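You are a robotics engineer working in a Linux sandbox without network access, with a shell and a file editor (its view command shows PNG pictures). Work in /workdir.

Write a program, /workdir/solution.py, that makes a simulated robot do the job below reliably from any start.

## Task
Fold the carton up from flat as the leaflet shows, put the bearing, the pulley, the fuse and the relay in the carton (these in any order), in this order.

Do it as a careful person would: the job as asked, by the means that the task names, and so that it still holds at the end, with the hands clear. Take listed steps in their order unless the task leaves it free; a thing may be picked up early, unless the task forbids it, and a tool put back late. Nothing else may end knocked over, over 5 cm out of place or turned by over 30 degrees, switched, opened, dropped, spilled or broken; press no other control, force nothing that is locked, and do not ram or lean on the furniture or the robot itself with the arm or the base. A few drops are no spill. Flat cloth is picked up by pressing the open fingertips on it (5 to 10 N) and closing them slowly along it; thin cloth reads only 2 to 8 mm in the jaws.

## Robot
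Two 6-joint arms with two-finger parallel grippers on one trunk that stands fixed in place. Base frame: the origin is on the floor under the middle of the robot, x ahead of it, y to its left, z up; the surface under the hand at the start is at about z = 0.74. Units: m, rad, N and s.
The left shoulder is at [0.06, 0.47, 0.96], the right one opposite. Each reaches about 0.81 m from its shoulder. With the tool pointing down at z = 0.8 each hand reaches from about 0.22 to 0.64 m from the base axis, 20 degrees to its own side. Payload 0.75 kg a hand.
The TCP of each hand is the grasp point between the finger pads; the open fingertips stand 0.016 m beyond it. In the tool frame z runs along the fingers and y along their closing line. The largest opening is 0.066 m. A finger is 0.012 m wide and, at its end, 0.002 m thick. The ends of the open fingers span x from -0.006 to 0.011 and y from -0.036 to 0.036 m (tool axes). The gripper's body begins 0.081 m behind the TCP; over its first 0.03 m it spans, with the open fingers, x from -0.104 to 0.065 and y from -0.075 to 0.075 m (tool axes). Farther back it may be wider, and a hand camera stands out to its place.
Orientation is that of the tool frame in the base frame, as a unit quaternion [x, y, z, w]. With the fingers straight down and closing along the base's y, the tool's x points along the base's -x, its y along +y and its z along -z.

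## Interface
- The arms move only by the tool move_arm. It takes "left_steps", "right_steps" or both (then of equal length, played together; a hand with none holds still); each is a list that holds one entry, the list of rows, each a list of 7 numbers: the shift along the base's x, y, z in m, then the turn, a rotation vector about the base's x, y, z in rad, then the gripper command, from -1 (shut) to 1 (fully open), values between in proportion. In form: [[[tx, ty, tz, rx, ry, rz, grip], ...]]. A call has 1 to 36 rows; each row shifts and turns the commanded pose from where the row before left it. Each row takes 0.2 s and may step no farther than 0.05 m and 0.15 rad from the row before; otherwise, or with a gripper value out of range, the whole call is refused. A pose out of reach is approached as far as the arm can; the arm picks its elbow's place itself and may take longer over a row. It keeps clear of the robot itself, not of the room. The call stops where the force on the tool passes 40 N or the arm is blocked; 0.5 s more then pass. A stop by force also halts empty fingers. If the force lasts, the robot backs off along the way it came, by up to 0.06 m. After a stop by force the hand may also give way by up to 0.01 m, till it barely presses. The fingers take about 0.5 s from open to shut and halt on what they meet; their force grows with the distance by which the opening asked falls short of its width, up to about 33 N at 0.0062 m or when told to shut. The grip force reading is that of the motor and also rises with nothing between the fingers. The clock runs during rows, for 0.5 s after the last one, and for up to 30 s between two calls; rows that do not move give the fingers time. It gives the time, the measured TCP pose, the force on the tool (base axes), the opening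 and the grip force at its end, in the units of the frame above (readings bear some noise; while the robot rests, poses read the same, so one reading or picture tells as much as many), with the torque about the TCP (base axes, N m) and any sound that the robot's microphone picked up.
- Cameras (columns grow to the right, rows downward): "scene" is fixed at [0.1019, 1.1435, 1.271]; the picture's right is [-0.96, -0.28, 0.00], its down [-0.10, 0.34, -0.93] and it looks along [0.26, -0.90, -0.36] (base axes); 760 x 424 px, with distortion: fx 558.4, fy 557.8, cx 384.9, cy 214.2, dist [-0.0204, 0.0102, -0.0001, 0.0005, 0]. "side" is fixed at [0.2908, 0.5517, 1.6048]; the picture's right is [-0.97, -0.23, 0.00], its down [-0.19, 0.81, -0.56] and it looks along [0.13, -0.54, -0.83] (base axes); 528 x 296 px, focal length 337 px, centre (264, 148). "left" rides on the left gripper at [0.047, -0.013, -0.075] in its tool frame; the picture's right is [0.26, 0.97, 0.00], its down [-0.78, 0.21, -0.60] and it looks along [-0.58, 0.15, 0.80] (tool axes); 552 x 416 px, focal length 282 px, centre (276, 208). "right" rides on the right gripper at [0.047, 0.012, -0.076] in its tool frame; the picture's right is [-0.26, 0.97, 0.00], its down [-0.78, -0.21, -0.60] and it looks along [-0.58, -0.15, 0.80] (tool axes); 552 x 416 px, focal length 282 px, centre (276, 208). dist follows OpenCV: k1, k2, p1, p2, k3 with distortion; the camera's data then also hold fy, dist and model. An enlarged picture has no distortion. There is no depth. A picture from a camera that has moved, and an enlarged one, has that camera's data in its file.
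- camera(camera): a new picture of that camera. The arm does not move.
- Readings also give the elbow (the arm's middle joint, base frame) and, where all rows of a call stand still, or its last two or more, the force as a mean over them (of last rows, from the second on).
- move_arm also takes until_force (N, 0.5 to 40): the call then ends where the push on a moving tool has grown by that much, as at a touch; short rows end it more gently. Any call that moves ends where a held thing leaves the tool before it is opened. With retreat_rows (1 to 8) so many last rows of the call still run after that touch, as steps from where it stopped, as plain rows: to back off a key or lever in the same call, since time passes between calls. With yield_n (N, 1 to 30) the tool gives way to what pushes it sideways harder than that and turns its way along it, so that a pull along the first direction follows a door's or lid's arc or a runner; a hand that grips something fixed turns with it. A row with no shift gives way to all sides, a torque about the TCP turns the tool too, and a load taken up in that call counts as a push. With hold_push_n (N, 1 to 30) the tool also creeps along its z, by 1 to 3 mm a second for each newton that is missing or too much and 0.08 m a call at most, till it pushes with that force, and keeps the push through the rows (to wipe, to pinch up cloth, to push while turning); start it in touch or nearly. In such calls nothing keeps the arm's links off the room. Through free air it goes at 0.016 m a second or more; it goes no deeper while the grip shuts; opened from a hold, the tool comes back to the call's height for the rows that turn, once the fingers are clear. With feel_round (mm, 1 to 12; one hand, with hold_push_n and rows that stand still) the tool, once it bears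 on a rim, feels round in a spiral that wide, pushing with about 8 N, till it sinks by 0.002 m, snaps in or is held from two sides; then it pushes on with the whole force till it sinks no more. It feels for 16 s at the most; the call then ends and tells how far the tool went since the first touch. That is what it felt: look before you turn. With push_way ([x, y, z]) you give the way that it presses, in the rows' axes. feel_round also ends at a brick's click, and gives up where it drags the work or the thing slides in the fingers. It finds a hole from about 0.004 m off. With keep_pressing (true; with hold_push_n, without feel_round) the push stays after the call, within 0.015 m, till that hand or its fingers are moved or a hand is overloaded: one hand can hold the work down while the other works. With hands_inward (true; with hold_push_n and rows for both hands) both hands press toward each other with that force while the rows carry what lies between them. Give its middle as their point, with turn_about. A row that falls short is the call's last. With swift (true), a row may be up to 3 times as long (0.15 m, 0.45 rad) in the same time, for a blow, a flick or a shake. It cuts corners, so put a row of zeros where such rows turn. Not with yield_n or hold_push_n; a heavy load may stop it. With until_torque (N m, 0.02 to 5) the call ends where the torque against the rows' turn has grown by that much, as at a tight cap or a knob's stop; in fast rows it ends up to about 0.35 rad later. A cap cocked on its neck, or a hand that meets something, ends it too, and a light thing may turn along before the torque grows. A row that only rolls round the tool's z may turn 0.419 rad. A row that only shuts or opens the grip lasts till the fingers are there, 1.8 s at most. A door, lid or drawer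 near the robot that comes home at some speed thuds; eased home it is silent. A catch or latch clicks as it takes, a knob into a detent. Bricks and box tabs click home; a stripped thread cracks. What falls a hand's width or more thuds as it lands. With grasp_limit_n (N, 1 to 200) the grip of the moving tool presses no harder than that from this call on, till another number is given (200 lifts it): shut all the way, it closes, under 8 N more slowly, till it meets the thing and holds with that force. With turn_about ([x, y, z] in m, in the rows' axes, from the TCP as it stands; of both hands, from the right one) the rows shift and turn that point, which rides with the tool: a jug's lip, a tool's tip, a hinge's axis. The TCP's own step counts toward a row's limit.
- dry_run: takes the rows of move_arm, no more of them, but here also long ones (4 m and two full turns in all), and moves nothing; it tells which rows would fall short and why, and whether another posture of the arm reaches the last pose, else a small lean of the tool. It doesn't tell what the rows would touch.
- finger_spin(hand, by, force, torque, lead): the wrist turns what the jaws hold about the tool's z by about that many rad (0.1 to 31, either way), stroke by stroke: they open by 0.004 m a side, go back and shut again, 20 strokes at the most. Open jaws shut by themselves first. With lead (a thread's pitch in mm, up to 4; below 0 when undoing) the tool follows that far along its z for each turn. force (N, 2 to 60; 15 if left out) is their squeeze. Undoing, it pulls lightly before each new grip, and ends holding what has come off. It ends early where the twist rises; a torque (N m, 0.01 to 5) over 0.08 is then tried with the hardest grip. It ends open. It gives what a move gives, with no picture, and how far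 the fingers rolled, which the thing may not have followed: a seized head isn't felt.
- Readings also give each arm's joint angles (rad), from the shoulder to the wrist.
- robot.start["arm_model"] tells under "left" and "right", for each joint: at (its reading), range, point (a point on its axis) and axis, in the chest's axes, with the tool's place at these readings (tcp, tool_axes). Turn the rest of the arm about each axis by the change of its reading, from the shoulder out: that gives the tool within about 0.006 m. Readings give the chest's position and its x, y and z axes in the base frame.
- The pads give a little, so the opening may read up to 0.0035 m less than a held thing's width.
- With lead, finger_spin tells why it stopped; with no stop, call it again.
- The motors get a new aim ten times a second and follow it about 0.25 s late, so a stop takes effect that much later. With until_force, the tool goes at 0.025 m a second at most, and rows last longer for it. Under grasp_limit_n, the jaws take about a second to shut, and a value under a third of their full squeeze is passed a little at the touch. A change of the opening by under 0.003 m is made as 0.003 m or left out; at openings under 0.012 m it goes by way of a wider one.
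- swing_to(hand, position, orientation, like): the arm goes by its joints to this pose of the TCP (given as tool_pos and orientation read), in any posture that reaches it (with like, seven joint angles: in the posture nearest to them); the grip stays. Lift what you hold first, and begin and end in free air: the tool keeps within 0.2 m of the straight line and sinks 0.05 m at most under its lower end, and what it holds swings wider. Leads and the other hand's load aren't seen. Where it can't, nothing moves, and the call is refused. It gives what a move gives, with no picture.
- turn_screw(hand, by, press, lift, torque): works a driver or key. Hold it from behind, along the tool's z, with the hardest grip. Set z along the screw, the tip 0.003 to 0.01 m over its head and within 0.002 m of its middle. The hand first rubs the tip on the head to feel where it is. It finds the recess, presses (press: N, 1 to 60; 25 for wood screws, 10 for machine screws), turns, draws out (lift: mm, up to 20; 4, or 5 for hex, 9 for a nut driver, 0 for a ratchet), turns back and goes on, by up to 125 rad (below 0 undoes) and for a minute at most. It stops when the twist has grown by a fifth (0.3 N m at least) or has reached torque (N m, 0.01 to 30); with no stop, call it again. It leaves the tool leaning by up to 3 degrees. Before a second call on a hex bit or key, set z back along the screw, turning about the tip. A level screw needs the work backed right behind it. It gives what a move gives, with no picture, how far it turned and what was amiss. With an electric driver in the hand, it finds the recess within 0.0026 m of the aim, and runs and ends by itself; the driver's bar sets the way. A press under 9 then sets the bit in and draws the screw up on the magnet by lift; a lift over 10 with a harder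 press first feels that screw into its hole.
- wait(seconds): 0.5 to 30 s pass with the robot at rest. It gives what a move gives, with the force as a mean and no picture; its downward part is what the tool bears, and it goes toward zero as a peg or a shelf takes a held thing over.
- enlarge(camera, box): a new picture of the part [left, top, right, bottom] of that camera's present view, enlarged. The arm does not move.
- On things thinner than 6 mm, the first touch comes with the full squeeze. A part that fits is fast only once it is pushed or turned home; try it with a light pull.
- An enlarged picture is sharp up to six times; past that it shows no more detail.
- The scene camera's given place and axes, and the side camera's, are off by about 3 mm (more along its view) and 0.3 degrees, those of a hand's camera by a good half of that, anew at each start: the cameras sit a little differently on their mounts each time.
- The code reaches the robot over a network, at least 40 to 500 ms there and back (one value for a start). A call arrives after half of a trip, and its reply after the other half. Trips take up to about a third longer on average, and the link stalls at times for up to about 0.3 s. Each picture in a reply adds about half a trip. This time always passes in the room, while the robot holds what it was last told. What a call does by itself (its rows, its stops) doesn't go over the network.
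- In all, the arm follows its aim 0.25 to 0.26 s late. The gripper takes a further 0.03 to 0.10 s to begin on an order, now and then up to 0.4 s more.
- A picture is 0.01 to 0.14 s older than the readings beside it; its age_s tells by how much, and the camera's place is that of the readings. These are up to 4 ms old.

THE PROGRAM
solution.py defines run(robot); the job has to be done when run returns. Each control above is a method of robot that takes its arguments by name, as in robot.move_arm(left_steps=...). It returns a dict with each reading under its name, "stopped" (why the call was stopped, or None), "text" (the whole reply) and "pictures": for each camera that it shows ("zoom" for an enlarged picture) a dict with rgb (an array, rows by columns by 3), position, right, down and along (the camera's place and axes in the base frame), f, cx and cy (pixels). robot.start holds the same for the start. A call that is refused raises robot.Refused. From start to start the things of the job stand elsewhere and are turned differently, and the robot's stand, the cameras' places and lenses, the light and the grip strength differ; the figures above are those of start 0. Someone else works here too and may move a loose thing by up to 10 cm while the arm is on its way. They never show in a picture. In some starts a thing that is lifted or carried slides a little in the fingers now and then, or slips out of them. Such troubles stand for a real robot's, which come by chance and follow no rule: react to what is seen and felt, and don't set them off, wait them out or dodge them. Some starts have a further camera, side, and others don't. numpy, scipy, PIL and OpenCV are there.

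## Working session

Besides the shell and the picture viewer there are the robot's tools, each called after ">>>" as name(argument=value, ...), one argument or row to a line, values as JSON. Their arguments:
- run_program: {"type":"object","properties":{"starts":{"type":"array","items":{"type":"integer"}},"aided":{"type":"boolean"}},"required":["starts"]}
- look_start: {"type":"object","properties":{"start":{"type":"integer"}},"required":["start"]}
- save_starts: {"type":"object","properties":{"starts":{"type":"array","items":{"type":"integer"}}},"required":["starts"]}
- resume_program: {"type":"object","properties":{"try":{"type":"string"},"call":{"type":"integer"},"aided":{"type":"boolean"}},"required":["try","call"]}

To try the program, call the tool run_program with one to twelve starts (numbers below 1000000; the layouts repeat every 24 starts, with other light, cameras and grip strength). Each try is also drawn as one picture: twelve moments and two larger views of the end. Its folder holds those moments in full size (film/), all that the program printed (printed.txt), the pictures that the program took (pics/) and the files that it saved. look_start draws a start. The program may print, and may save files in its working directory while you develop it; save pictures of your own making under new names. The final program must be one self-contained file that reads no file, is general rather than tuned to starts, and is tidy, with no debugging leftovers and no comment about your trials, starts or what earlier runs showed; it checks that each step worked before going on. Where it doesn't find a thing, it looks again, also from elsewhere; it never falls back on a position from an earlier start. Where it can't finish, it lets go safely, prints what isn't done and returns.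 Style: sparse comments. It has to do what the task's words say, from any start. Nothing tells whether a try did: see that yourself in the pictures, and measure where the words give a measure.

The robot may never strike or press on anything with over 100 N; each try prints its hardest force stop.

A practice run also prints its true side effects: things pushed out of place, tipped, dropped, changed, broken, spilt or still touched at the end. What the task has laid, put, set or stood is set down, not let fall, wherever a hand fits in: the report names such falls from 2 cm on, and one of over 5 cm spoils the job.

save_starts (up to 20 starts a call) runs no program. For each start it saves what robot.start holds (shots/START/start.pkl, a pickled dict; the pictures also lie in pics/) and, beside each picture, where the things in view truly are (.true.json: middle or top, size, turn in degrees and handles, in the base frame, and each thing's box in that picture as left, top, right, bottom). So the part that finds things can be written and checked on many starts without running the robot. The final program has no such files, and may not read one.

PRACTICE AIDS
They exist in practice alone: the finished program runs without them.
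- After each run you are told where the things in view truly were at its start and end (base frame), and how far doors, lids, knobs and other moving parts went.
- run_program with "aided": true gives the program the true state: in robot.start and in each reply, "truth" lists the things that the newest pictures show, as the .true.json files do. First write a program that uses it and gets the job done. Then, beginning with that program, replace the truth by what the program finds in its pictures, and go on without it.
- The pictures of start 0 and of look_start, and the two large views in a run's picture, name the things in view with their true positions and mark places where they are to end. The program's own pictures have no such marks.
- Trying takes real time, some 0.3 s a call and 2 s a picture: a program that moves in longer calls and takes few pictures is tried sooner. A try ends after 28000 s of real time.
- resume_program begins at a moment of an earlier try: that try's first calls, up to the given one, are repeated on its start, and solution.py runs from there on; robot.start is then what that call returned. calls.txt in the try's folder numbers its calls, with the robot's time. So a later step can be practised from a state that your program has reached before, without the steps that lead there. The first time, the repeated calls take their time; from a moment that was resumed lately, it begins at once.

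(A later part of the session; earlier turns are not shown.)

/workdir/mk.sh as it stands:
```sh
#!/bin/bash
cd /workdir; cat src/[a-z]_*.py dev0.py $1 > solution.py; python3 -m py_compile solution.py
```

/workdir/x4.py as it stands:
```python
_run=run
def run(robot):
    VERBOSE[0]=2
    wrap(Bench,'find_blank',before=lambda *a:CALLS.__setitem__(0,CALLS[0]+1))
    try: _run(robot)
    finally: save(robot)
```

View /workdir/v/a.png

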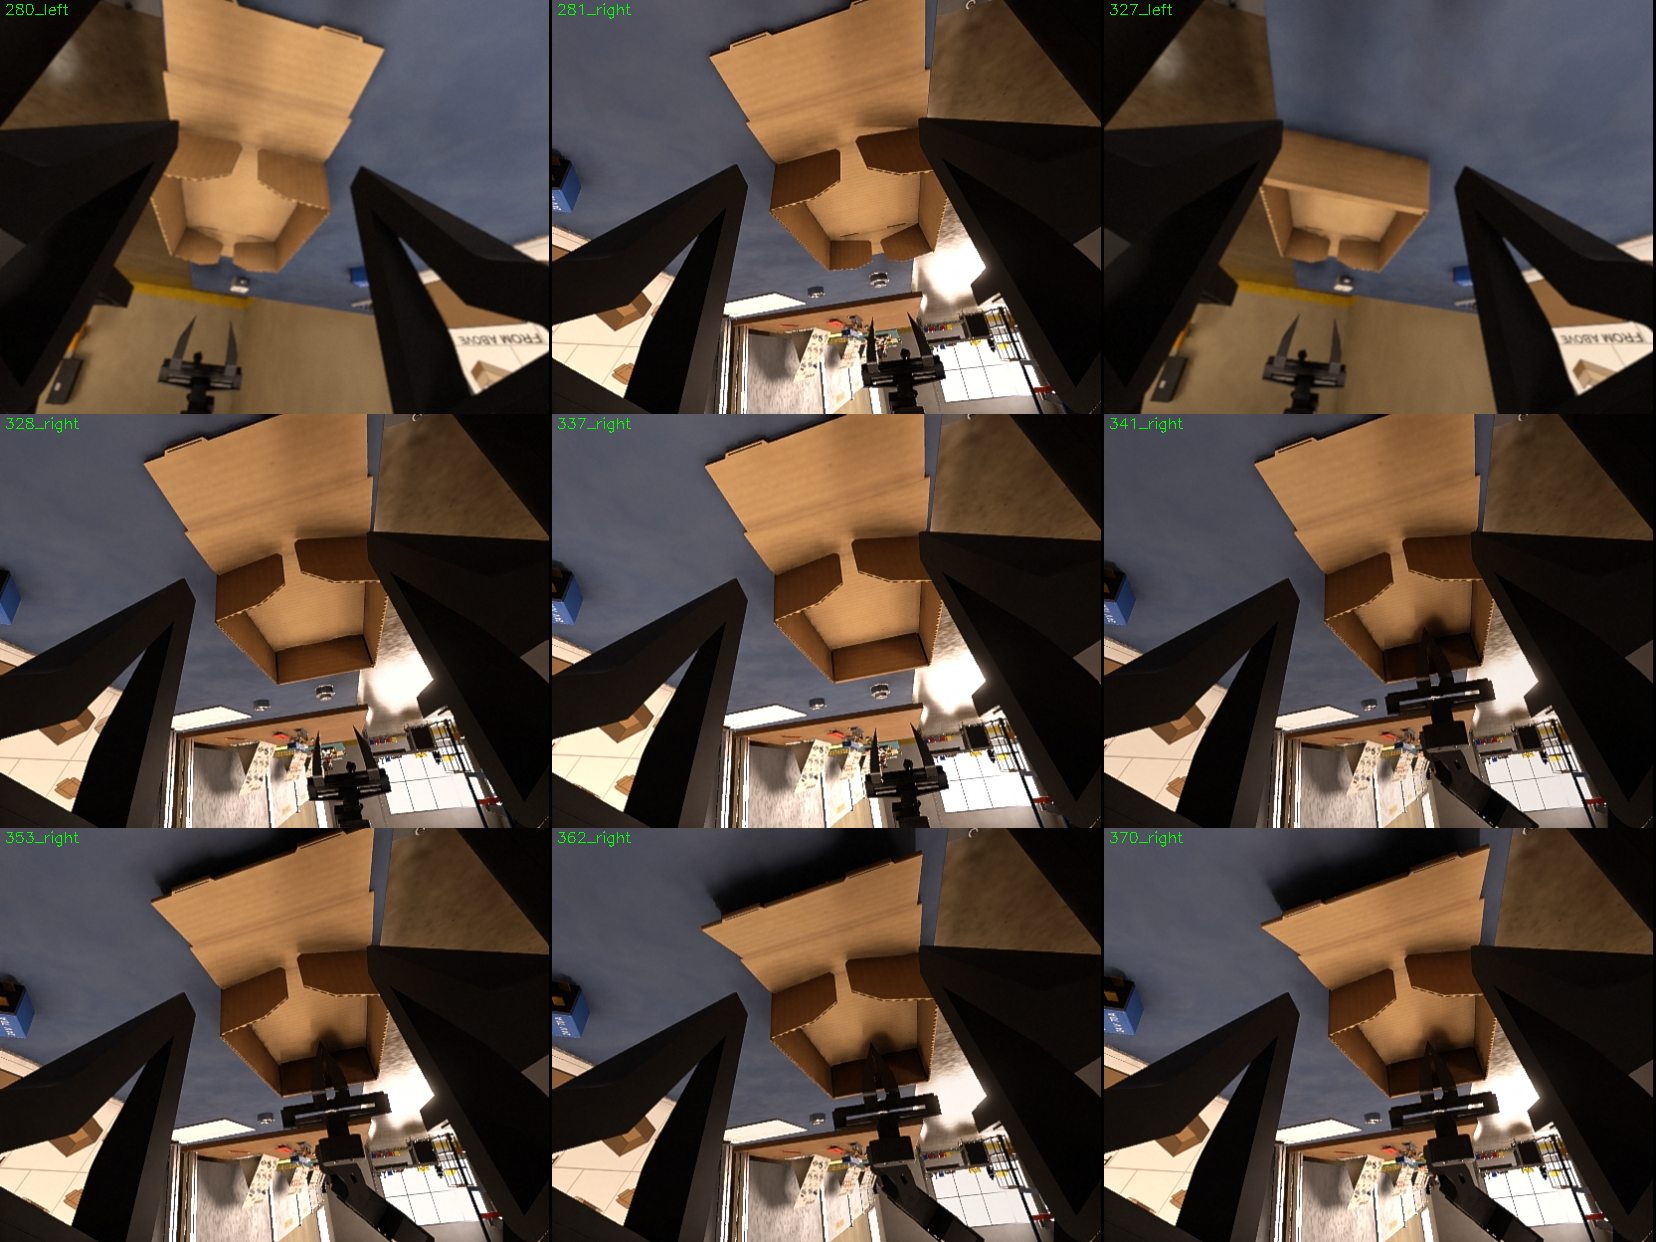

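```bash
cd /workdir; cat src/b_vision.py; cat dev0.py
```

```text
class View:
    """A picture with its camera, and its pixels sorted into card (1), table (-1) and the rest (0)."""

    def __init__(self, picture, arm=None):
        self.picture, self.arm = picture, arm
        self.position = np.array(picture["position"])
        self.axes = np.column_stack([picture["right"], picture["down"], picture["along"]])
        if arm:
            position, axes = arm.reading
            self.q, self.on_tool = arm.q.copy(), (axes.T @ (self.position - position), axes.T @ self.axes)
            self.place(arm.offset, arm.mount)
        self.rgb = cv2.GaussianBlur(picture["rgb"].astype(np.float32), (0, 0), 0.8)
        red, blue, self.light = self.rgb[..., 0], self.rgb[..., 2], self.rgb.max(2)
        self.warmth = red - blue
        chroma = cv2.GaussianBlur(self.warmth / (red + blue + 10), (0, 0), 0.7)
        lit = self.light > 55
        cool = lit & (chroma < np.percentile(chroma[lit], 5) + 0.1)
        # Overexposure takes the colour out.
        self.chroma = chroma - min(np.median(chroma[cool]), -0.03) + np.interp(red, [240, 252], [0, 0.09])
        self.level = np.median(self.light[cool])
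        card = (self.chroma > np.where(self.light > 0.62 * self.level, 0.28, 0.45)) & (self.light > 0.25 * self.level)
        self.open = 1 - self.fingers() if arm else np.ones(card.shape, np.uint8)
        self.kind = (card - ((self.chroma < 0.13) & (self.light > 0.3 * self.level)) * 1.0) * self.open
        self.telling = abs(self.kind)

    def fingers(self):
        (position, axes), half = self.arm.pose(), self.arm.opening / 2
        corners = np.array([*itertools.product((-0.002, 0.01), (half - 0.001, half + 0.003), [0.017]),
                            *itertools.product((-0.028, 0.026), (half + 0.003, half + 0.033), [-0.056])])
        mask = np.zeros(self.light.shape, np.uint8)
        for side in SIDES:
            pixels = self.project(position + corners * (1, side, 1) @ axes.T)
            cv2.fillConvexPoly(mask, cv2.convexHull(np.int32(pixels)), 1)
        return cv2.dilate(mask, np.ones((7, 7)))

    def place(self, offset, mount):
        position, axes = self.arm.forward(self.q + offset)[:2]
        self.position = position + axes @ (self.on_tool[0] + mount[:3])
        self.axes = axes @ turn(mount[3:]) @ self.on_tool[1]

    def project(self, points):
        c, local = self.picture, (points - self.position) @ self.axes
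        depth = np.maximum(local[..., 2], 0.01)
        x, y = local[..., 0] / depth, local[..., 1] / depth
        if "dist" in c:
            k1, k2, p1, p2, k3 = c["dist"]
            r = np.minimum(x * x + y * y, 1.5)
            gain = 1 + r * (k1 + r * (k2 + r * k3))
            x, y = x * gain + 2 * p1 * x * y + p2 * (r + 2 * x * x), y * gain + 2 * p2 * x * y + p1 * (r + 2 * y * y)
        return np.stack([c["cx"] + c["f"] * x, c["cy"] + c.get("fy", c["f"]) * y], -1) - 0.5

    def ground(self, pixel, height):
        """The point at this height over the table that a hand's camera shows at the pixel."""
        c = self.picture
        ray = (pixel + 0.5 - [c["cx"], c["cy"]]) / c["f"] @ self.axes[:, :2].T + self.axes[:, 2]
        return self.position + ray * (TABLE + height - self.position[2]) / np.minimum(ray[..., 2:], -0.01)

    def within(self, edge):
        """The floor before the table's edge is coloured much like card, so an outline may be lost on it."""
        self.telling[self.ground(np.indices(self.kind.shape)[::-1].transpose(1, 2, 0), 0)[..., 0] < edge + 0.004] = 0
        return self

    @staticmethod
    def sample(image, pixels, order=0, outside=0.0):
        return map_coordinates(image, [pixels[..., 1], pixels[..., 0]], order=order, cval=outside)

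    def card_ends(self, inside, outside):
        """Whether card at the first pixels gives way to table or to shade at the second."""
        darker = self.sample(self.light, outside) < 0.5 * self.sample(self.light, inside)
        shade = darker & (self.sample(self.open, outside) > 0)
        return (self.sample(self.kind, inside) > 0) & ((self.sample(self.kind, outside) < 0) | shade)

    def kind_at(self, points):
        return self.sample(self.kind, self.project(points))

    def near(self):
        return np.linalg.norm(GRID - self.position, axis=-1) < 0.55

    def cover(self, polygons):
        mask = np.zeros(self.light.shape, np.uint8)
        for corners in polygons:
            cv2.fillPoly(mask, [np.clip(self.project(corners), -4000, 4000).round().astype(np.int32)], 1)
        return mask


def blank_panels():
    """name: (parent, a point of the crease, its axis, outline), in mm along the blank (u) and across it (v)."""
    def both(half):
        return half + [(u, -v) for u, v in half[::-1]]

    panels = {"base": (None, (0, 0), Z, both([(-118, 77), (118, 77)]))}
    for sv in SIDES:
        panels["wall", sv] = ("base", (0, 77 * sv), sv * X,
                              np.array([(-114.7, 77), (-114.7, 133.8), (114.7, 133.8), (114.7, 77)]) * (1, sv))
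        for su in SIDES:
            ear = [(114.7, 78.5), (114.7, 131.8), (162, 129), (186.5, 116.5), (186.5, 83), (182, 78.5)]
            panels["ear", su, sv] = (("wall", sv), (114.7 * su, 0), -su * Y, np.array(ear) * (su, sv))
    for su in SIDES:
        parent = "base"
        inner = [(182.6, 72.7), (238, 70.3), (238, 54), (241, 53), (241, 27), (238, 26)]
        for name, half in (("outer", [(118, 78.5), (175.3, 78.5)]), ("top", [(175.3, 73), (182.6, 72.7)]),
                           ("inner", inner)):
            panels[name, su] = (parent, (half[0][0] * su, 0), -su * Y, np.array(both(half)) * (su, 1))
            parent = name, su
    return panels


def between(crease, low, high):
    return [{crease: angle} for angle in range(low, high + 1, 5)]


def end_shapes(side):
    """Ways in which an end may stand, the last of them closed."""
    curls = [(bend - max(bend - 60, 0) / 2, max(bend - 60, 0) / 2) for bend in range(0, 151, 6)]
    shapes = [(outer, *curl) for outer in range(0, 67, 6) for curl in curls] + [(90, 85, 95)]
    return [dict(zip([("outer", side), ("top", side), ("inner", side)], shape)) for shape in shapes]


class Carton:
    """The carton's pose and crease angles (m and degrees), fitted to its outline in pictures.
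    Its u points to the robot's right and its v away from the robot."""

    PANELS = blank_panels()
    POSE = {"x": 1.0, "y": 1.0, "yaw": 300.0}

    def __init__(self):
        self.state = dict.fromkeys(["x", "y", "yaw", "z", "roll", "pitch"] + list(self.PANELS), 0.0)
        self.corners = [np.c_[np.array(p[3]) / 1000, np.zeros(len(p[3]))] for p in self.PANELS.values()]
        marks = []
        for index, corners in enumerate(self.corners):
            following = np.roll(corners, -1, 0)
            sense = np.sign(np.cross(corners, following)[:, 2].sum())
            for a, b in zip(corners, following):
                n = int(norm(b - a) / 0.005) if norm(b - a) > 0.008 else 0
                marks += [(index, a + (k + 0.5) / n * (b - a), sense * np.cross(unit(b - a), Z)) for k in range(n)]
        self.panel, self.marks, self.outward = map(np.array, zip(*marks))

    def __getitem__(self, key):
        return self.state[key]

    @property
    def u(self):
        return np.array([sin(self["yaw"]), -cos(self["yaw"]), 0])

    @property
    def v(self):
        return np.cross(Z, self.u)

    def point(self, u, v, height):
        return np.array([self["x"], self["y"], TABLE + height]) + u * self.u + v * self.v

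    def local(self, point):
        return (point - self.point(0, 0, 0)) @ np.column_stack([self.u, self.v, Z])

    def holds(self, point):
        return (abs(self.local(point)[..., :2]) < [0.1, 0.066]).all(-1)

    def frames(self, state):
        frames = {None: (turn(np.radians([state["roll"], state["pitch"], 0])) @ turn(np.radians(state["yaw"] - 90) * Z),
                         np.array([state["x"], state["y"], TABLE + THICK / 2 + state["z"]]))}
        folds = turn([np.radians(state[name]) * panel[2] for name, panel in self.PANELS.items()])
        for fold, (name, (parent, crease, _, _)) in zip(folds, self.PANELS.items()):
            (r, t), crease = frames[parent], np.array([*crease, 0]) / 1000
            frames[name] = r @ fold, t + r @ (crease - fold @ crease)
        return tuple(map(np.array, zip(*list(frames.values())[1:])))

    def polygons(self, state):
        return [corners @ r.T + t for corners, r, t in zip(self.corners, *self.frames(state))]

    def placed(self, state, panel, points):
        r, t = self.frames(state)
        return np.einsum("nij,nj->ni", r[panel], points) + t[panel]

    def probes(self, state, margin, every=1):
        """Points just inside and just outside the panels' edges."""
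        panel, marks, out = self.panel[::every], self.marks[::every], self.outward[::every] * margin
        return self.placed(state, np.r_[panel, panel], np.r_[marks - out, marks + out]).reshape(2, -1, 3)

    @staticmethod
    def support(views, probes):
        total = 0
        for view in views:
            inside, outside = view.project(probes)
            total = total + (np.minimum(view.sample(view.kind, inside), 0) + view.card_ends(inside, outside)).sum(-1)
        return total

    def search_pose(self, views, state, reach, swing, step):
        shifts = np.array([(x, y, 0) for x, y in itertools.product(np.arange(-reach, reach + 1e-6, step), repeat=2)])
        best = -np.inf, state
        for yaw in state["yaw"] + np.linspace(-swing, swing, 2 * int(np.ceil(swing / step / 300)) + 1):
            probes = self.probes({**state, "yaw": yaw}, step, 2)
            score = self.support(views, probes[:, None] + shifts[:, None]) - np.linalg.norm(shifts, axis=1) * 20
            x, y, _ = shifts[score.argmax()]
            if score.max() > best[0]:
                best = score.max(), {**state, "x": state["x"] + x, "y": state["y"] + y, "yaw": yaw}
        return best[1]

    def search_creases(self, views, state, choices):
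        """The state with the best of these settings of its creases."""
        trials = [{**state, **choice} for choice in choices]
        score = self.support(views, np.stack([self.probes(trial, 0.004) for trial in trials], 1))
        return trials[np.argmax(score - [sum(abs(c[key] - state[key]) for key in c) / 25 for c in choices])]

    def find_edges(self, view, state, reach):
        """Matches for the outline's marks: panel, point on it, pixel, normal. Also the count in clear view."""
        r = self.frames(state)[0][self.panel]
        middle, out = self.placed(state, self.panel, self.marks), np.einsum("nij,nj->ni", r, self.outward)
        facing = np.sign(np.sum(r[..., 2] * (view.position - middle), 1))
        cut_seen = np.sum(out * (view.position - middle), 1) > 0
        rise = (facing * np.where(cut_seen, 0.3, 1) * THICK / 2)[:, None]
        points = middle + rise * r[..., 2]
        pixels = view.project(points)
        along = view.project(points + 1e-3 * np.cross(r[..., 2], out)) - pixels
        normal = along[:, ::-1] * (1, -1) / np.maximum(np.linalg.norm(along, axis=1, keepdims=True), 1e-6)
        normal *= np.sign(np.sum(normal * (view.project(points + 1e-3 * out) - pixels), 1))[:, None]
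        outline = view.sample(view.cover(self.polygons(state)), pixels + 3 * normal, outside=1) == 0
        shifts = np.arange(-reach, reach + 0.1, 0.25)

        def line(shift):
            return pixels[:, None] + (shifts + shift)[:, None] * normal[:, None]

        drop = view.sample(view.warmth, line(-1), 1) - view.sample(view.warmth, line(1), 1)
        drop *= view.card_ends(line(-3), line(4.5))
        best = (drop * np.exp(-0.5 * (shifts / reach) ** 2)).argmax(1)
        good = outline & (drop.max(1) > 8) & (best > 0) & (best < len(shifts) - 1)
        telling = view.sample(view.telling, pixels - 3 * normal) * view.sample(view.telling, pixels + 4 * normal)
        matches = self.panel, self.marks + rise * Z, pixels + shifts[best, None] * normal, normal
        return [m[good] for m in matches], int((outline & (telling > 0) | good).sum())

    def misfit(self, view, state, matches):
        panel, points, pixels, normal = matches
        return np.sum((view.project(self.placed(state, panel, points)) - pixels) * normal, 1)

    def refine(self, views, state, freedom, reaches):
        """The best state, with each key of `freedom` held about that near to where it is; matches; their share."""
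        start, scale = np.array([state[key] for key in freedom]), np.array(list(freedom.values()))
        size = np.array([0.001 if key in ("x", "y", "z") else 1.0 for key in freedom])

        def changed(step):
            return {**state, **dict(zip(freedom, start + step * size))}

        def errors(step):
            now = changed(step)
            return np.concatenate([self.misfit(v, now, m) for v, (m, _) in zip(views, found)])

        step = np.zeros(len(start))
        for reach in reaches:
            found = [self.find_edges(view, changed(step), reach) for view in views]
            for _ in range(3):
                miss = errors(step)
                slope = np.array([errors(step + 0.05 * e) - miss for e in np.eye(len(step))]).T / 0.05
                weight, prior = 0.15 / (1 + (miss / max(0.7, reach / 5)) ** 2), (size / scale) ** 2
                step = step - np.linalg.solve((slope.T * weight) @ slope + np.diag(prior),
                                              (slope.T * weight) @ miss + prior * step)
        close = int((abs(errors(step)) < 1.5).sum())
        return changed(step), [m for m, _ in found], close / max(60, sum(n for _, n in found))

    def fit(self, views, doubts, held):
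        """Takes the pose and the creases in doubt from the views, if they agree with an outline."""
        creases = {key: 20 for choices in doubts for key in choices[0]}
        slack = {**dict.fromkeys(list(self.PANELS)[1:], 3), **creases, "z": 0.001, "roll": 0.4, "pitch": 0.4}
        for reach, swing in [(0, 0)] * held + [(0.02, 8), (0.13, 45)]:
            state, pose = self.state, self.POSE if reach else {"x": 0.0004, "y": 0.0004, "yaw": 0.2}
            for again in False, True:
                for choices in doubts:
                    state = self.search_creases(views, state, choices)
                if reach and not again:
                    state = self.search_pose(views, state, reach, swing, 0.01)
                    state = self.refine(views, state, self.POSE, (16, 8, 5))[0]
            state, _, share = self.refine(views, state, {**pose, **slack}, (8, 5, 3, 3))
            if share > 0.7:
                self.state.update({key: state[key] for key in [*self.POSE, *creases]})
                return True
        return False


def disc(radius, *heights):
    return np.array([(radius * cos(a), radius * sin(a), h) for a in range(0, 360, 15) for h in heights]) / 1000


def wheel(radius, *faces):
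    return disc(radius, *faces)[:, [0, 2, 1]] + radius / 1000 * Z


def block(length, width, *heights):
    return np.array(list(itertools.product((-length / 2, length / 2), (-width / 2, width / 2), heights))) / 1000


def around(image, radius):
    """Means over discs of GRID."""
    n = round(radius / CELL)
    kernel = np.hypot(*np.mgrid[-n:n + 1, -n:n + 1]) <= n
    return cv2.filter2D(image.astype(np.float32), -1, kernel / kernel.sum())


class Shape:
    """A way in which a part can lie: its body, what may stick out of that, and how high its round face is, if up."""

    def __init__(self, body, trim, face=None):
        self.body, self.trim, self.round = body, trim, face is not None
        self.top = face / 1000 if self.round else body[:, 2].max()

    def match(self, view, evidence, place, yaw, reach):
        """How well the silhouette fits near this place, and where."""
        body, trim = (view.project(place + shape @ turn(np.radians(yaw) * Z).T) for shape in (self.body, self.trim))
        middle = place + self.body.mean(0)
        scale = view.picture["f"] / norm(middle - view.position)
        half, reach, centre = int(0.065 * scale), int(reach * scale), view.project(middle)
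        mask = np.zeros((2, 2 * half + 1, 2 * half + 1), np.uint8)
        for layer, pixels in zip(mask, (body, trim)):
            corners = np.int32(np.clip(pixels - centre + half, -999, 999) * 16)
            cv2.fillConvexPoly(layer, cv2.convexHull(corners), 1, shift=4)
        depth, gap = (cv2.distanceTransform(m, cv2.DIST_L2, 3) for m in (mask[0], 1 - mask[0]))
        inside = mask[0] * np.where(depth < 0.005 * scale, 1, 0.3)
        rim = (gap > 1.5) & (gap < 1.5 + 0.006 * scale) & (mask[1] == 0)
        template = (inside / inside.sum() - rim / max(rim.sum(), 1)).astype(np.float32) / 2
        size = 2 * (half + reach) + 1
        crop = cv2.warpAffine(evidence, np.c_[np.eye(2), half + reach - centre], (size, size))
        _, score, _, best = cv2.minMaxLoc(cv2.matchTemplate(crop, template, cv2.TM_CCORR))
        return score, view.ground(centre + best - reach, middle[2] - TABLE) - self.body.mean(0), yaw

    def fit(self, view, evidence, place, sealed):
        """Score, place, yaw and this shape. A dark seal tells the bearing's face from the pulley's."""
        score, yaw = 0, 0
        for turns, reach in (range(0, 180, 15), 0.016), (range(-9, 10, 3), 0.006):
            fits = [self.match(view, evidence, place, yaw + t, reach) for t in ([0] if self.round else turns)]
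            score, place, yaw = max(fits, key=lambda fit: fit[0])
        if self.round:
            band, rim = (view.sample(view.light, view.project(place + disc(r, 1000 * self.top)), 1) for r in (17.5, 22))
            score -= 0.3 * ((np.median(band) < 0.7 * np.median(rim)) != sealed)
        return score, place, yaw, self


def merit(fit):
    """A rounded outline covers much of any other of its size, so it has to fit better than a block's."""
    return fit[0] - 0.12 * (len(fit[3].body) > 8)


class Part:
    """A loose part, and where and how it lay when last seen. If upset since, it may lie in any of its ways."""

    def __init__(self, name, colour, *shapes):
        self.name, self.colour, self.shapes = name, colour, shapes
        self.place, self.yaw, self.shape, self.upset = None, 0.0, shapes[0], False

    def fit(self, view, evidence, place):
        shapes = self.shapes if self.upset else [self.shape]
        return max((shape.fit(view, evidence, place, self.name == "bearing") for shape in shapes), key=merit)

    def fills(self, arm):
        return 0.6 * np.ptp(self.shape.body[:, 1]) < arm.opening < OPEN - 0.004


def parts():
    return [Part("bearing", "pale", Shape(disc(23.5, 20.5), disc(24.5, 0, 20), 20.5),
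                 Shape(wheel(23.5, -10, 10), wheel(24.5, -11, 11))),
            Part("pulley", "pale", Shape(np.r_[disc(25, 20), disc(14, 31)], disc(26, 0, 20), 20.5),
                 Shape(disc(25, 31), disc(26, 11, 31), 31), Shape(wheel(25, -10, 10), wheel(14, -21, 21) + 0.011 * Z)),
            Part("relay", "blue", Shape(block(43, 34, 0, 32), block(76, 34, 0, 32)),
                 Shape(block(33, 33, 0, 43), block(33, 33, 0, 60))),
            Part("fuse", "pale", Shape(block(50, 40, 0, 29), block(82, 17, 10, 19)),
                 Shape(block(50, 29, 0, 40), block(82, 9, 11, 29)))]


def colours(view):
    """How far each pixel of a hand's camera speaks for a blue part and for a pale one. The fingers say nothing."""
    dark = (view.light < 0.62 * view.level) & (view.chroma > 0.08)
    blue = np.interp(view.chroma, [-0.14, -0.07, 0.08, 0.12, 0.3, 0.38], [1, -1, -1, 0.2, 0.2, -0.7])
    blue = cv2.morphologyEx(np.where(dark, 0.2, blue), cv2.MORPH_CLOSE, np.ones((7, 7)))
    pale = np.interp(view.chroma, [0.06, 0.12, 0.3, 0.38], [-1, 1, 1, -1])
    patches = cv2.connectedComponents(cv2.morphologyEx(np.uint8(dark), cv2.MORPH_OPEN, np.ones((5, 5))))[1]
    clear = ~(np.isin(patches, patches[-1]) & (patches > 0))
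    return {"blue": np.float32(blue * clear), "pale": np.float32(pale * clear)}


def spot_parts(view, parts):
    """{part: (score, place, yaw, shape)} for those that this view of a hand's camera shows on the table."""
    found = {}
    for colour, evidence in colours(view).items():
        above = view.sample(evidence, view.project(GRID + 0.018 * Z)) > 0.3
        promise = (around(above, 0.02) - 1.4 * around(above, 0.056)) * view.near()
        for _ in range(10):
            cell = np.unravel_index(promise.argmax(), promise.shape)
            if promise[cell] < 0.15:
                break
            promise[np.linalg.norm(GRID - GRID[cell], axis=-1) < 0.04] = 0
            fits = {p: p.fit(view, evidence, GRID[cell]) for p in parts if p.colour == colour}
            part = max(fits, key=lambda p: merit(fits[p]))
            if fits[part][0] > found.get(part, [0.66 if colour == "pale" else 0.52])[0]:
                found[part] = fits[part]
    return found


# ---- dev shim
import pickle,time,sys
LOG=open('log.txt','w'); RECS=[]; TRACE=[]; KNOWN={}; CALLS=[0]; VERBOSE=[1]; STATES={}
def log(*a):
    print(*[np.round(x,4).tolist() if isinstance(x,(np.ndarray,list,tuple,float,np.floating)) else x for x in a],file=LOG,flush=True)
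_print=print
def print(*a,**k):
    if 'file' not in k: _print('PRINT',*a,file=LOG,flush=True)
    _print(*a,**k)
def mm(x): return np.round(np.asarray(x)*1000).astype(int).tolist()
def angles():
    T=KNOWN; flip='carton' in T and abs(T['carton']['yaw']-90)<60; tr=str.maketrans('lrfb','rlbf') if flip else {}
    return ' '.join(f"{n}={a:.0f}" for n,a in sorted((''.join(w[0] for w in n.split()[1:]).translate(tr),t['now']) for n,t in T.items() if 'now' in t) if abs(a)>2.5)
def tpose():
    t=KNOWN.get('carton'); return f"c={mm(t['centre'][:2])} {t['yaw']%180-90:.0f}"+(f" tilt{t['tilt']}" if t['tilt'] else '') if t else ''
def short(k): return 'xlr'[0]*0+(k if isinstance(k,str) else {'wall':lambda:'xbf'[k[1]]+'w','ear':lambda:'xrl'[k[1]]+'xbf'[k[2]]+'e'}.get(k[0],lambda:'xrl'[k[1]]+{'outer':'ow','top':'wt','inner':'iw'}[k[0]])())
_take=Rig.take
def take(s,r):
    CALLS[0]+=1; KNOWN.update({t['name']:t for t in r.get('truth',[])}); s.last=r; _take(s,r)
    if r['stopped']: log('STOP',CALLS[0],r['stopped'])
    ex=[l for l in r['text'].split('\n') if l.startswith('heard')]
    if ex: log('  TXT',CALLS[0],*ex)
    for a in s.arms: TRACE.append((a.name,r['t'],a.command,a.aim.copy(),a.q.copy(),a.heading.copy(),a.bias.copy(),np.array(a.push),np.r_[a.force,r[a.name+'_wrist_torque']],CALLS[0],a.opening))
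    return r
Rig.take=take
def view(s,arm):
    r=s.robot.camera(camera=arm.name); CALLS[0]+=1; KNOWN.update({t['name']:t for t in r.get('truth',[])}); v=View(r['pictures'][arm.name],arm)
    RECS.append(dict(n=CALLS[0],h=arm.name,pic=v.picture,q=arm.q.copy(),reading=arm.reading,off=arm.offset.copy(),mount=arm.mount.copy(),truth=dict(KNOWN),opening=arm.opening,state=dict(B[0].carton.state))); return v
Rig.view=view
B=[None]; P=[None]
def wrap(cls,name,after=None,before=None):
    f=getattr(cls,name)
    def g(s,*a,**k):
        if before: before(s,*a,**k)
        r=f(s,*a,**k)
        if after: after(s,r,*a,**k)
        return r
    setattr(cls,name,g)
def nm(a): return [getattr(x,'name',x) for x in a]
def at(f):
    p=f.carton.local(f.arm.tip(f.toward))*1000; return np.round([p[0]*f.arm.side,p[1],p[2]-f.ground*1000]).astype(int).tolist()
def fgo(f,r,*pts,**k):
    if VERBOSE[0]>1: h=f.rig.other(f.arm); h=h if h.holding else None; log('   ',np.round(pts[-1][:3]).astype(int).tolist(),'at',at(f),'w%.0f'%(f.arm.opening*1e3),f.arm.force.round().astype(int).tolist(),int(norm(h.force)) if h else '',angles())
wrap(Finger,'go',fgo)
wrap(Finger,'plant',lambda f,r,*a:log('  plant',at(f),'ground %.1f'%(f.ground*1e3),'F',int(norm(f.arm.force))))
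wrap(Folder,'press',lambda s,r,spots,lean:log('  press',*[f"{a.name[0]} z{(a.tip()[2]-TABLE)*1e3:.1f} v{s.carton.local(a.tip())[1]*1e3:.0f} F{a.force.round().astype(int).tolist()} r{a.stretch(*a.pose()):.2f}" for a in spots],angles()))
for n in 'lift_ear','pull_wall','flatten_ear','overfold_wall','fold_ear','push_wall','lift_flap','raise_end','roll_end','seat_end':
    wrap(Folder,n,lambda s,r,*a,n=n:log(CALLS[0],n,*nm(a),'' if r is None else r,'|',angles()))
_refine=Carton.refine; SHARE=[0,0,None]
def refine(s,*a):
    r=_refine(s,*a); SHARE[:]=r[2],sum(len(m[0]) for m in r[1]),r[0]; return r
Carton.refine=refine
def looked(b,r,arms,*doubts):
    c=b.carton; creases=[k for d in doubts for k in d[0]]; RECS[-1]['doubts']=doubts; RECS[-1]['narms']=len(arms)
    log(CALLS[0],'look',''.join(a.name[0] for a in arms),mm([c['x'],c['y']]),'%.1f z%.1f q%.2f n%d'%(c['yaw'],SHARE[2]['z']*1e3,*SHARE[:2]),*['%s=%.0f'%(short(k),c[k]) for k in creases],'|',tpose(),angles(True) if creases else '')
wrap(Bench,'look',looked)
def snap(b,what,*a,**k):
    log('==',CALLS[0],what); STATES[CALLS[0]]=dict(state=dict(b.carton.state),edge=b.table_edge,arms=[dict(offset=a.offset,mount=a.mount,bias=a.bias.copy(),command=a.command,aim=a.aim.copy(),heading=a.heading.copy(),width=a.width) for a in b.rig.arms],parts=[(p.place,p.yaw) for p in P[0].parts] if P[0] else [],table=np.packbits(P[0].table).tobytes() if P[0] else None)
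wrap(Bench,'insist',before=snap)
_init=Bench.__init__
def init(s,robot): _init(s,robot); B[0]=s; KNOWN.update({t['name']:t for t in robot.start.get('truth',[])})
Bench.__init__=init
_cal=calibrate
def calibrate(*a):
    r=_cal(*a)
    if len(r)>7 or VERBOSE[0]>1: log('cal',r.round(1))
    return r
def save(robot):
    pickle.dump(dict(start=robot.start,recs=RECS,trace=TRACE,states=STATES),open('recs.pkl','wb'))
_move=Rig.move
def rmove(s,ways,*a,**k):
    _move(s,ways,*a,**k)
    if VERBOSE[0] and sys._getframe(1).f_code.co_name=='rock':
        a=list(ways)[0]; c=B[0].carton; p=c.local(a.tip())*1000; z=a.pose()[1][:,2]
        log('    rock',[round(p[0]*a.side),round(p[2])],'lean %.0f w%.1f'%(np.degrees(np.arcsin(-a.side*z@c.u)),a.opening*1e3),a.force.round().astype(int).tolist(),angles())
Rig.move=rmove
_angles=angles; LASTA=[set()]
def angles(full=False):
    now=_angles().split(); 
    if full: LASTA[0]=set(now); return ' '.join(now)
    gone=[n+'=0' for n in {x.split('=')[0] for x in LASTA[0]}-{x.split('=')[0] for x in now}]
    out=[x for x in now if x not in LASTA[0]]+gone; LASTA[0]=set(now); return ' '.join(out)

wrap(Packer,'__init__',lambda s,r,*a:P.__setitem__(0,s))
def tp(n):
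    t=KNOWN.get(n); return f"{mm(t['centre'])} {t['yaw']%180:.0f}"+(f" tilt{t['tilt']}" if t.get('tilt') else '') if t else ''
wrap(Packer,'confirm',lambda s,r,p,pl:log(CALLS[0],'confirm',p.name,*([mm(p.place[:2]),int(p.yaw%180),'shape',p.shapes.index(p.shape)] if r else ['NO',mm(pl[:2])]),'|',tp(p.name)))
wrap(Packer,'survey',lambda s,r,si:log(CALLS[0],'survey',*[f"{p.name[0]}{sc:.2f}{(pl[:2]*100).round().astype(int).tolist()}" for p,sc,pl,*y in r]))
wrap(Packer,'explore',lambda s,r:log('edge',s.bench.table_edge))
wrap(Packer,'pick',lambda s,r,p:log(CALLS[0],'pick',p.name,'tip',mm(r[0].tip()-TABLE*Z),'lean %.0f w%.1f'%(np.degrees(np.arccos(-r[2][2,2])),r[0].opening*1e3),r[0].force.round().astype(int).tolist()))
def sd(s,r,*a,**k):
    if sys._getframe(3).f_code.co_name=='set_down':
        for arm in a[0]: log(CALLS[0],'down',mm(arm.tip()-TABLE*Z),'local',mm(B[0].carton.local(arm.tip())[:2]),'w%.1f'%(arm.opening*1e3),arm.force.round().astype(int).tolist())
wrap(Rig,'touch_down',sd)

wrap(Packer,'lies_inside',lambda s,r,p:log(CALLS[0],'inside',p.name,mm(p.place[:2]),'|',tp(p.name)) if r else None)
def sd2(s,r,*a,**k):
    if sys._getframe(2).f_code.co_name=='seat_end':
        for arm in a[0]: log('  seat',mm(B[0].carton.local(arm.tip())),arm.force.round().astype(int).tolist(),angles())
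wrap(Rig,'touch_down',sd2)
```

```bash
cd /workdir; for f in $(ls runs/0{54,55,58,61,63,78,80}*/log.txt); do echo "$f"; grep -B1 -A1 " raise_end" $f | grep " look " | sed 's/.*|//' | cut -c1-150; done | tail -150 | awk '{ s=""; for(i=1;i<=NF;i++) if ($i ~ /^(runs|rbe|rfe|row|rwt|lbe|lfe|low|fw|bw)/) s=s" "$i; print s}' | tail -120; ./mk.sh x4.py
```

```text
 runs/054_start19/log.txt
 bw=78 fw=80 lbe=78 lfe=80 low=39 rbe=79 rfe=80
 bw=87 fw=88 lbe=90 lfe=90 low=90 rbe=89 rfe=89 row=38 rwt=27
 runs/055_start0/log.txt
 bw=79 fw=80 lbe=77 lfe=81 low=40 rbe=79 rfe=80
 bw=88 fw=88 lbe=90 lfe=90 low=90 rbe=89 rfe=89 row=38 rwt=14
 bw=88 fw=88 lbe=90 lfe=90 low=90 rbe=90 rfe=90 row=49 rwt=16
 runs/055_start15/log.txt
 bw=78 fw=77 lbe=79 lfe=80 low=38 rbe=78 rfe=80
 bw=87 fw=88 lbe=90 lfe=90 low=90 rbe=89 rfe=89 row=38 rwt=15
 runs/055_start21/log.txt
 bw=79 fw=78 lbe=80 lfe=79 low=39 rbe=79 rfe=81
 bw=87 fw=88 lbe=90 lfe=90 low=90 rbe=89 rfe=89 row=38 rwt=28
 runs/055_start3/log.txt
 bw=78 fw=83 lbe=77 lfe=82 low=38 rbe=80 rfe=79
 bw=88 fw=88 lbe=90 lfe=90 low=90 rbe=89 rfe=89 row=39 rwt=27
 runs/055_start5/log.txt
 bw=76 fw=78 lbe=78 lfe=82 low=38 rbe=80 rfe=79
 bw=87 fw=88 lbe=90 lfe=90 low=90 rbe=89 rfe=89 row=38 rwt=28
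 runs/055_start8/log.txt
 bw=77 fw=79 lbe=79 lfe=79 low=39 rbe=79 rfe=80
 bw=87 fw=88 lbe=90 lfe=90 low=90 rbe=90 rfe=90 row=40 rwt=20
 runs/058_start1/log.txt
 bw=79 fw=81 lbe=78 lfe=80 low=38 rbe=79 rfe=80
 bw=88 fw=88 lbe=90 lfe=90 low=90 rbe=89 rfe=89 row=36 rwt=18
 runs/058_start10/log.txt
 bw=76 fw=80 lbe=79 lfe=80 low=38 rbe=78 rfe=80
 bw=87 fw=88 lbe=90 lfe=90 low=90 rbe=89 rfe=89 row=37 rwt=15
 runs/058_start2/log.txt
 bw=80 fw=81 lbe=78 lfe=82 low=40 rbe=81 rfe=80
 bw=88 fw=88 lbe=90 lfe=90 low=90 rbe=89 rfe=89 row=39 rwt=15
 runs/058_start6/log.txt
 bw=78 fw=73 lbe=79 lfe=79 low=41 rbe=79 rfe=79
 runs/058_start7/log.txt
 bw=78 fw=79 lbe=79 lfe=79 low=39 rbe=78 rfe=80
 bw=87 fw=88 lbe=90 lfe=90 low=90 rbe=89 rfe=89 row=38 rwt=14
 runs/058_start9/log.txt
 bw=79 fw=82 lbe=79 lfe=80 low=38 rbe=80 rfe=79
 bw=88 fw=88 lbe=90 lfe=90 low=90 rbe=89 rfe=89 row=38 rwt=28
 runs/061_start11/log.txt
 bw=83 fw=83 lbe=79 lfe=82 low=39 rbe=81 rfe=81
 bw=88 fw=88 lbe=90 lfe=90 low=90 rbe=89 rfe=89 row=38 rwt=21
 runs/061_start12/log.txt
 bw=81 fw=81 lbe=78 lfe=81 low=39 rbe=81 rfe=80
 bw=88 fw=88 lbe=90 lfe=90 low=90 rbe=89 rfe=89 row=37 rwt=23
 runs/061_start13/log.txt
 bw=84 fw=88 lbe=78 lfe=-4 rbe=81 rfe=80
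 bw=84 fw=88 lbe=78 lfe=-3 rbe=80 rfe=80
 bw=84 fw=88 lbe=78 lfe=-3 rbe=80 rfe=80
 bw=84 fw=88 lbe=77 rbe=80 rfe=80
 bw=84 fw=88 lbe=77 rbe=80 rfe=80
 bw=84 fw=88 lbe=77 rbe=80 rfe=80
 bw=84 fw=88 lbe=77 rbe=80 rfe=80
 bw=84 fw=88 lbe=77 rbe=80 rfe=79
 bw=84 fw=88 lbe=77 rbe=80 rfe=79
 bw=84 fw=88 lbe=77 rbe=80 rfe=79
 bw=84 fw=88 lbe=77 rbe=80 rfe=79
 bw=84 fw=88 lbe=77 rbe=80 rfe=79
 bw=84 fw=88 lbe=77 rbe=80 rfe=79
 bw=84 fw=88 lbe=77 rbe=80 rfe=79
 bw=84 fw=88 lbe=77 rbe=80 rfe=79
 runs/061_start14/log.txt
 bw=82 fw=79 lbe=79 lfe=74 low=38 rbe=80 rfe=80
 bw=88 fw=88 lbe=90 lfe=90 low=90 rbe=89 rfe=89 row=38 rwt=16
 runs/061_start16/log.txt
 bw=80 fw=82 lbe=76 lfe=82 low=39 rbe=80 rfe=83
 bw=88 fw=88 lbe=90 lfe=90 low=90 rbe=89 rfe=89 row=40 rwt=24
 runs/061_start6/log.txt
 bw=80 fw=82 lbe=76 lfe=83 low=39 rbe=80 rfe=81
 bw=88 fw=88 lbe=90 lfe=90 low=90 rbe=89 rfe=89 row=37 rwt=27
 runs/063_start17/log.txt
 bw=81 fw=79 lbe=79 lfe=76 low=40 rbe=81 rfe=79
 bw=88 fw=88 lbe=90 lfe=90 low=90 rbe=89 rfe=89 row=39 rwt=22
 runs/063_start18/log.txt
 bw=80 fw=77 lbe=79 lfe=77 low=40 rbe=80 rfe=78
 bw=88 fw=87 lbe=90 lfe=90 low=90 rbe=89 rfe=89 row=39 rwt=20
 runs/063_start20/log.txt
 bw=79 fw=78 lbe=79 lfe=77 low=37 rbe=80 rfe=79
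 bw=88 fw=87 lbe=90 lfe=90 low=90 rbe=89 rfe=89 row=38 rwt=16
 runs/063_start22/log.txt
 bw=79 fw=78 lbe=79 lfe=78 low=37 rbe=80 rfe=79
 bw=87 fw=87 lbe=90 lfe=90 low=90 rbe=89 rfe=89 row=39 rwt=28
 runs/063_start23/log.txt
 bw=80 fw=79 lbe=80 lfe=76 low=38 rbe=80 rfe=77
 bw=88 fw=88 lbe=90 lfe=90 low=90 rbe=89 rfe=89 row=39 rwt=20
 runs/063_start4/log.txt
 bw=80 fw=78 lbe=78 lfe=75 low=40 rbe=80 rfe=78
 bw=88 fw=88 lbe=90 lfe=90 low=90 rbe=89 rfe=89 row=40 rwt=18
 runs/078_start175/log.txt
 bw=80 fw=77 lbe=79 lfe=80 low=36 rbe=79 rfe=79
 bw=88 fw=87 lbe=90 lfe=90 low=90 rbe=89 rfe=83 row=35 rwt=12
 runs/078_start179/log.txt
 bw=80 fw=78 lbe=78 lfe=78 low=37 rbe=80 rfe=79
 bw=88 fw=88 lbe=90 lfe=90 low=90 rbe=89 rfe=89 row=36 rwt=14
 bw=88 fw=88 lbe=90 lfe=90 low=90 rbe=90 rfe=90 row=48 rwt=16
 runs/080_start127/log.txt
 bw=80 fw=79 lbe=79 lfe=78 low=39 rbe=80 rfe=79
 bw=88 fw=88 lbe=90 lfe=90 low=90 rbe=89 rfe=89 row=38 rwt=27
 runs/080_start131/log.txt
 bw=82 fw=75 lbe=79 lfe=80 low=37 rbe=79 rfe=81
 bw=88 fw=88 lbe=90 lfe=90 low=90 rbe=89 rfe=89 row=37 rwt=14
 runs/080_start175/log.txt
 bw=80 fw=78 lbe=80 lfe=78 low=38 rbe=79 rfe=78
 bw=88 fw=87 lbe=90 lfe=90 low=90 rbe=89 rfe=83 row=36 rwt=13
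 runs/080_start179/log.txt
 bw=80 fw=76 lbe=77 lfe=74 low=37 rbe=80 rfe=80
 bw=88 fw=88 lbe=90 lfe=90 low=90 rbe=89 rfe=89 row=38 rwt=14
```

>>> run_program(
  starts=[183],
  aided=true,
)

```text
start 183: the program ran to its end; ended at 886 s after 480 calls; force stops 1, the hardest at 40 N; side effects: none; picture: runs/084_start183/film.png
truly, at the start (base frame, m): carton middle [0.499, 0.077, 0.741], turned 75.0 degrees; bearing middle [0.62, 0.459, 0.75], turned -21.0 degrees; carton inside top [0.495, 0.078, 0.743], turned 75.0 degrees; pulley middle [0.442, 0.319, 0.755], turned -48.0 degrees; fuse middle [0.479, -0.253, 0.754], turned 83.0 degrees; relay middle [0.698, -0.187, 0.756], turned -131.0 degrees; carton right back ear middle [0.436, 0.248, 0.741], turned to 0.0 degrees (shut 90.0, open 0.0); carton right wall top middle [0.545, 0.251, 0.741], turned to 0.0 degrees (shut 90.0, open 0.0); carton right outer wall middle [0.536, 0.219, 0.741], turned to 0.0 degrees (shut 90.0, open 0.0); carton right inner wall middle [0.553, 0.281, 0.741], turned to 0.0 degrees (shut 90.0, open 0.0); carton back wall middle [0.397, 0.103, 0.741], turned to 0.0 degrees (shut 90.0, open 0.0); carton left back ear middle [0.36, -0.041, 0.741], turned to 0.0 degrees (shut 90.0, open 0.0); carton right front ear middle [0.638, 0.195, 0.741], turned to 0.0 degrees (shut 90.0, open 0.0); carton left wall top middle [0.453, -0.097, 0.741], turned to 0.0 degrees (shut 90.0, open 0.0); carton left inner wall middle [0.445, -0.128, 0.741], turned to 0.0 degrees (shut 90.0, open 0.0); carton left outer wall middle [0.461, -0.066, 0.741], turned to 0.0 degrees (shut 90.0, open 0.0)
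truly, at the end (base frame, m): carton middle [0.429, -0.006, 0.741], turned 91.0 degrees; bearing middle [0.393, 0.05, 0.753], turned -16.0 degrees; carton inside top [0.425, -0.006, 0.743], turned 91.0 degrees; pulley middle [0.459, 0.051, 0.758], turned -43.0 degrees; fuse middle [0.423, -0.061, 0.757], turned 0.0 degrees; relay middle [0.415, -0.004, 0.759], turned -180.0 degrees; carton left wall top middle [0.43, -0.121, 0.799], turned to 92.6 degrees (shut 90.0, open 0.0); carton right wall top middle [0.427, 0.109, 0.799], turned to 92.0 degrees (shut 90.0, open 0.0); carton left outer wall middle [0.43, -0.124, 0.771], turned to 89.5 degrees (shut 90.0, open 0.0); carton right outer wall middle [0.427, 0.113, 0.771], turned to 89.5 degrees (shut 90.0, open 0.0); carton left inner wall middle [0.43, -0.117, 0.771], turned to 86.7 degrees (shut 90.0, open 0.0); carton left back ear middle [0.388, -0.121, 0.77], turned to 89.6 degrees (shut 90.0, open 0.0); carton left front ear middle [0.472, -0.12, 0.77], turned to 89.6 degrees (shut 90.0, open 0.0); carton right inner wall middle [0.427, 0.106, 0.771], turned to 87.3 degrees (shut 90.0, open 0.0); carton right back ear middle [0.385, 0.109, 0.77], turned to 89.6 degrees (shut 90.0, open 0.0); carton right front ear middle [0.47, 0.11, 0.77], turned to 89.6 degrees (shut 90.0, open 0.0)
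truly, parts that move: carton right back ear turns from 90 (shut) to 0 (open) degrees: 0 at the start, -71.2 to 107.7 on the way, 89.6 at the end; carton right wall top turns from 90 (shut) to 0 (open) degrees: 0 at the start, 0 to 98.5 on the way, 92 at the end; carton right outer wall turns from 90 (shut) to 0 (open) degrees: 0 at the start, -0.2 to 92.3 on the way, 89.5 at the end; carton right inner wall turns from 90 (shut) to 0 (open) degrees: 0 at the start, 0 to 113.4 on the way, 87.3 at the end; carton back wall turns from 90 (shut) to 0 (open) degrees: 0 at the start, -0.2 to 159.3 on the way, 89.3 at the end; carton left back ear turns from 90 (shut) to 0 (open) degrees: 0 at the start, -71.2 to 90 on the way, 89.6 at the end; carton right front ear turns from 90 (shut) to 0 (open) degrees: 0 at the start, -49.9 to 106.4 on the way, 89.6 at the end; carton left wall top turns from 90 (shut) to 0 (open) degrees: 0 at the start, -0.5 to 99.7 on the way, 92.6 at the end
Trying to raise the front wall: stopped in row 3 (right hand): the force on the tool passed its limit at 40 N (the readings are from after the stop).
Trying to put the pulley in the carton: stopped in row 6 (left hand): the held thing left the tool.
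The carton is folded and holds all four parts.
```

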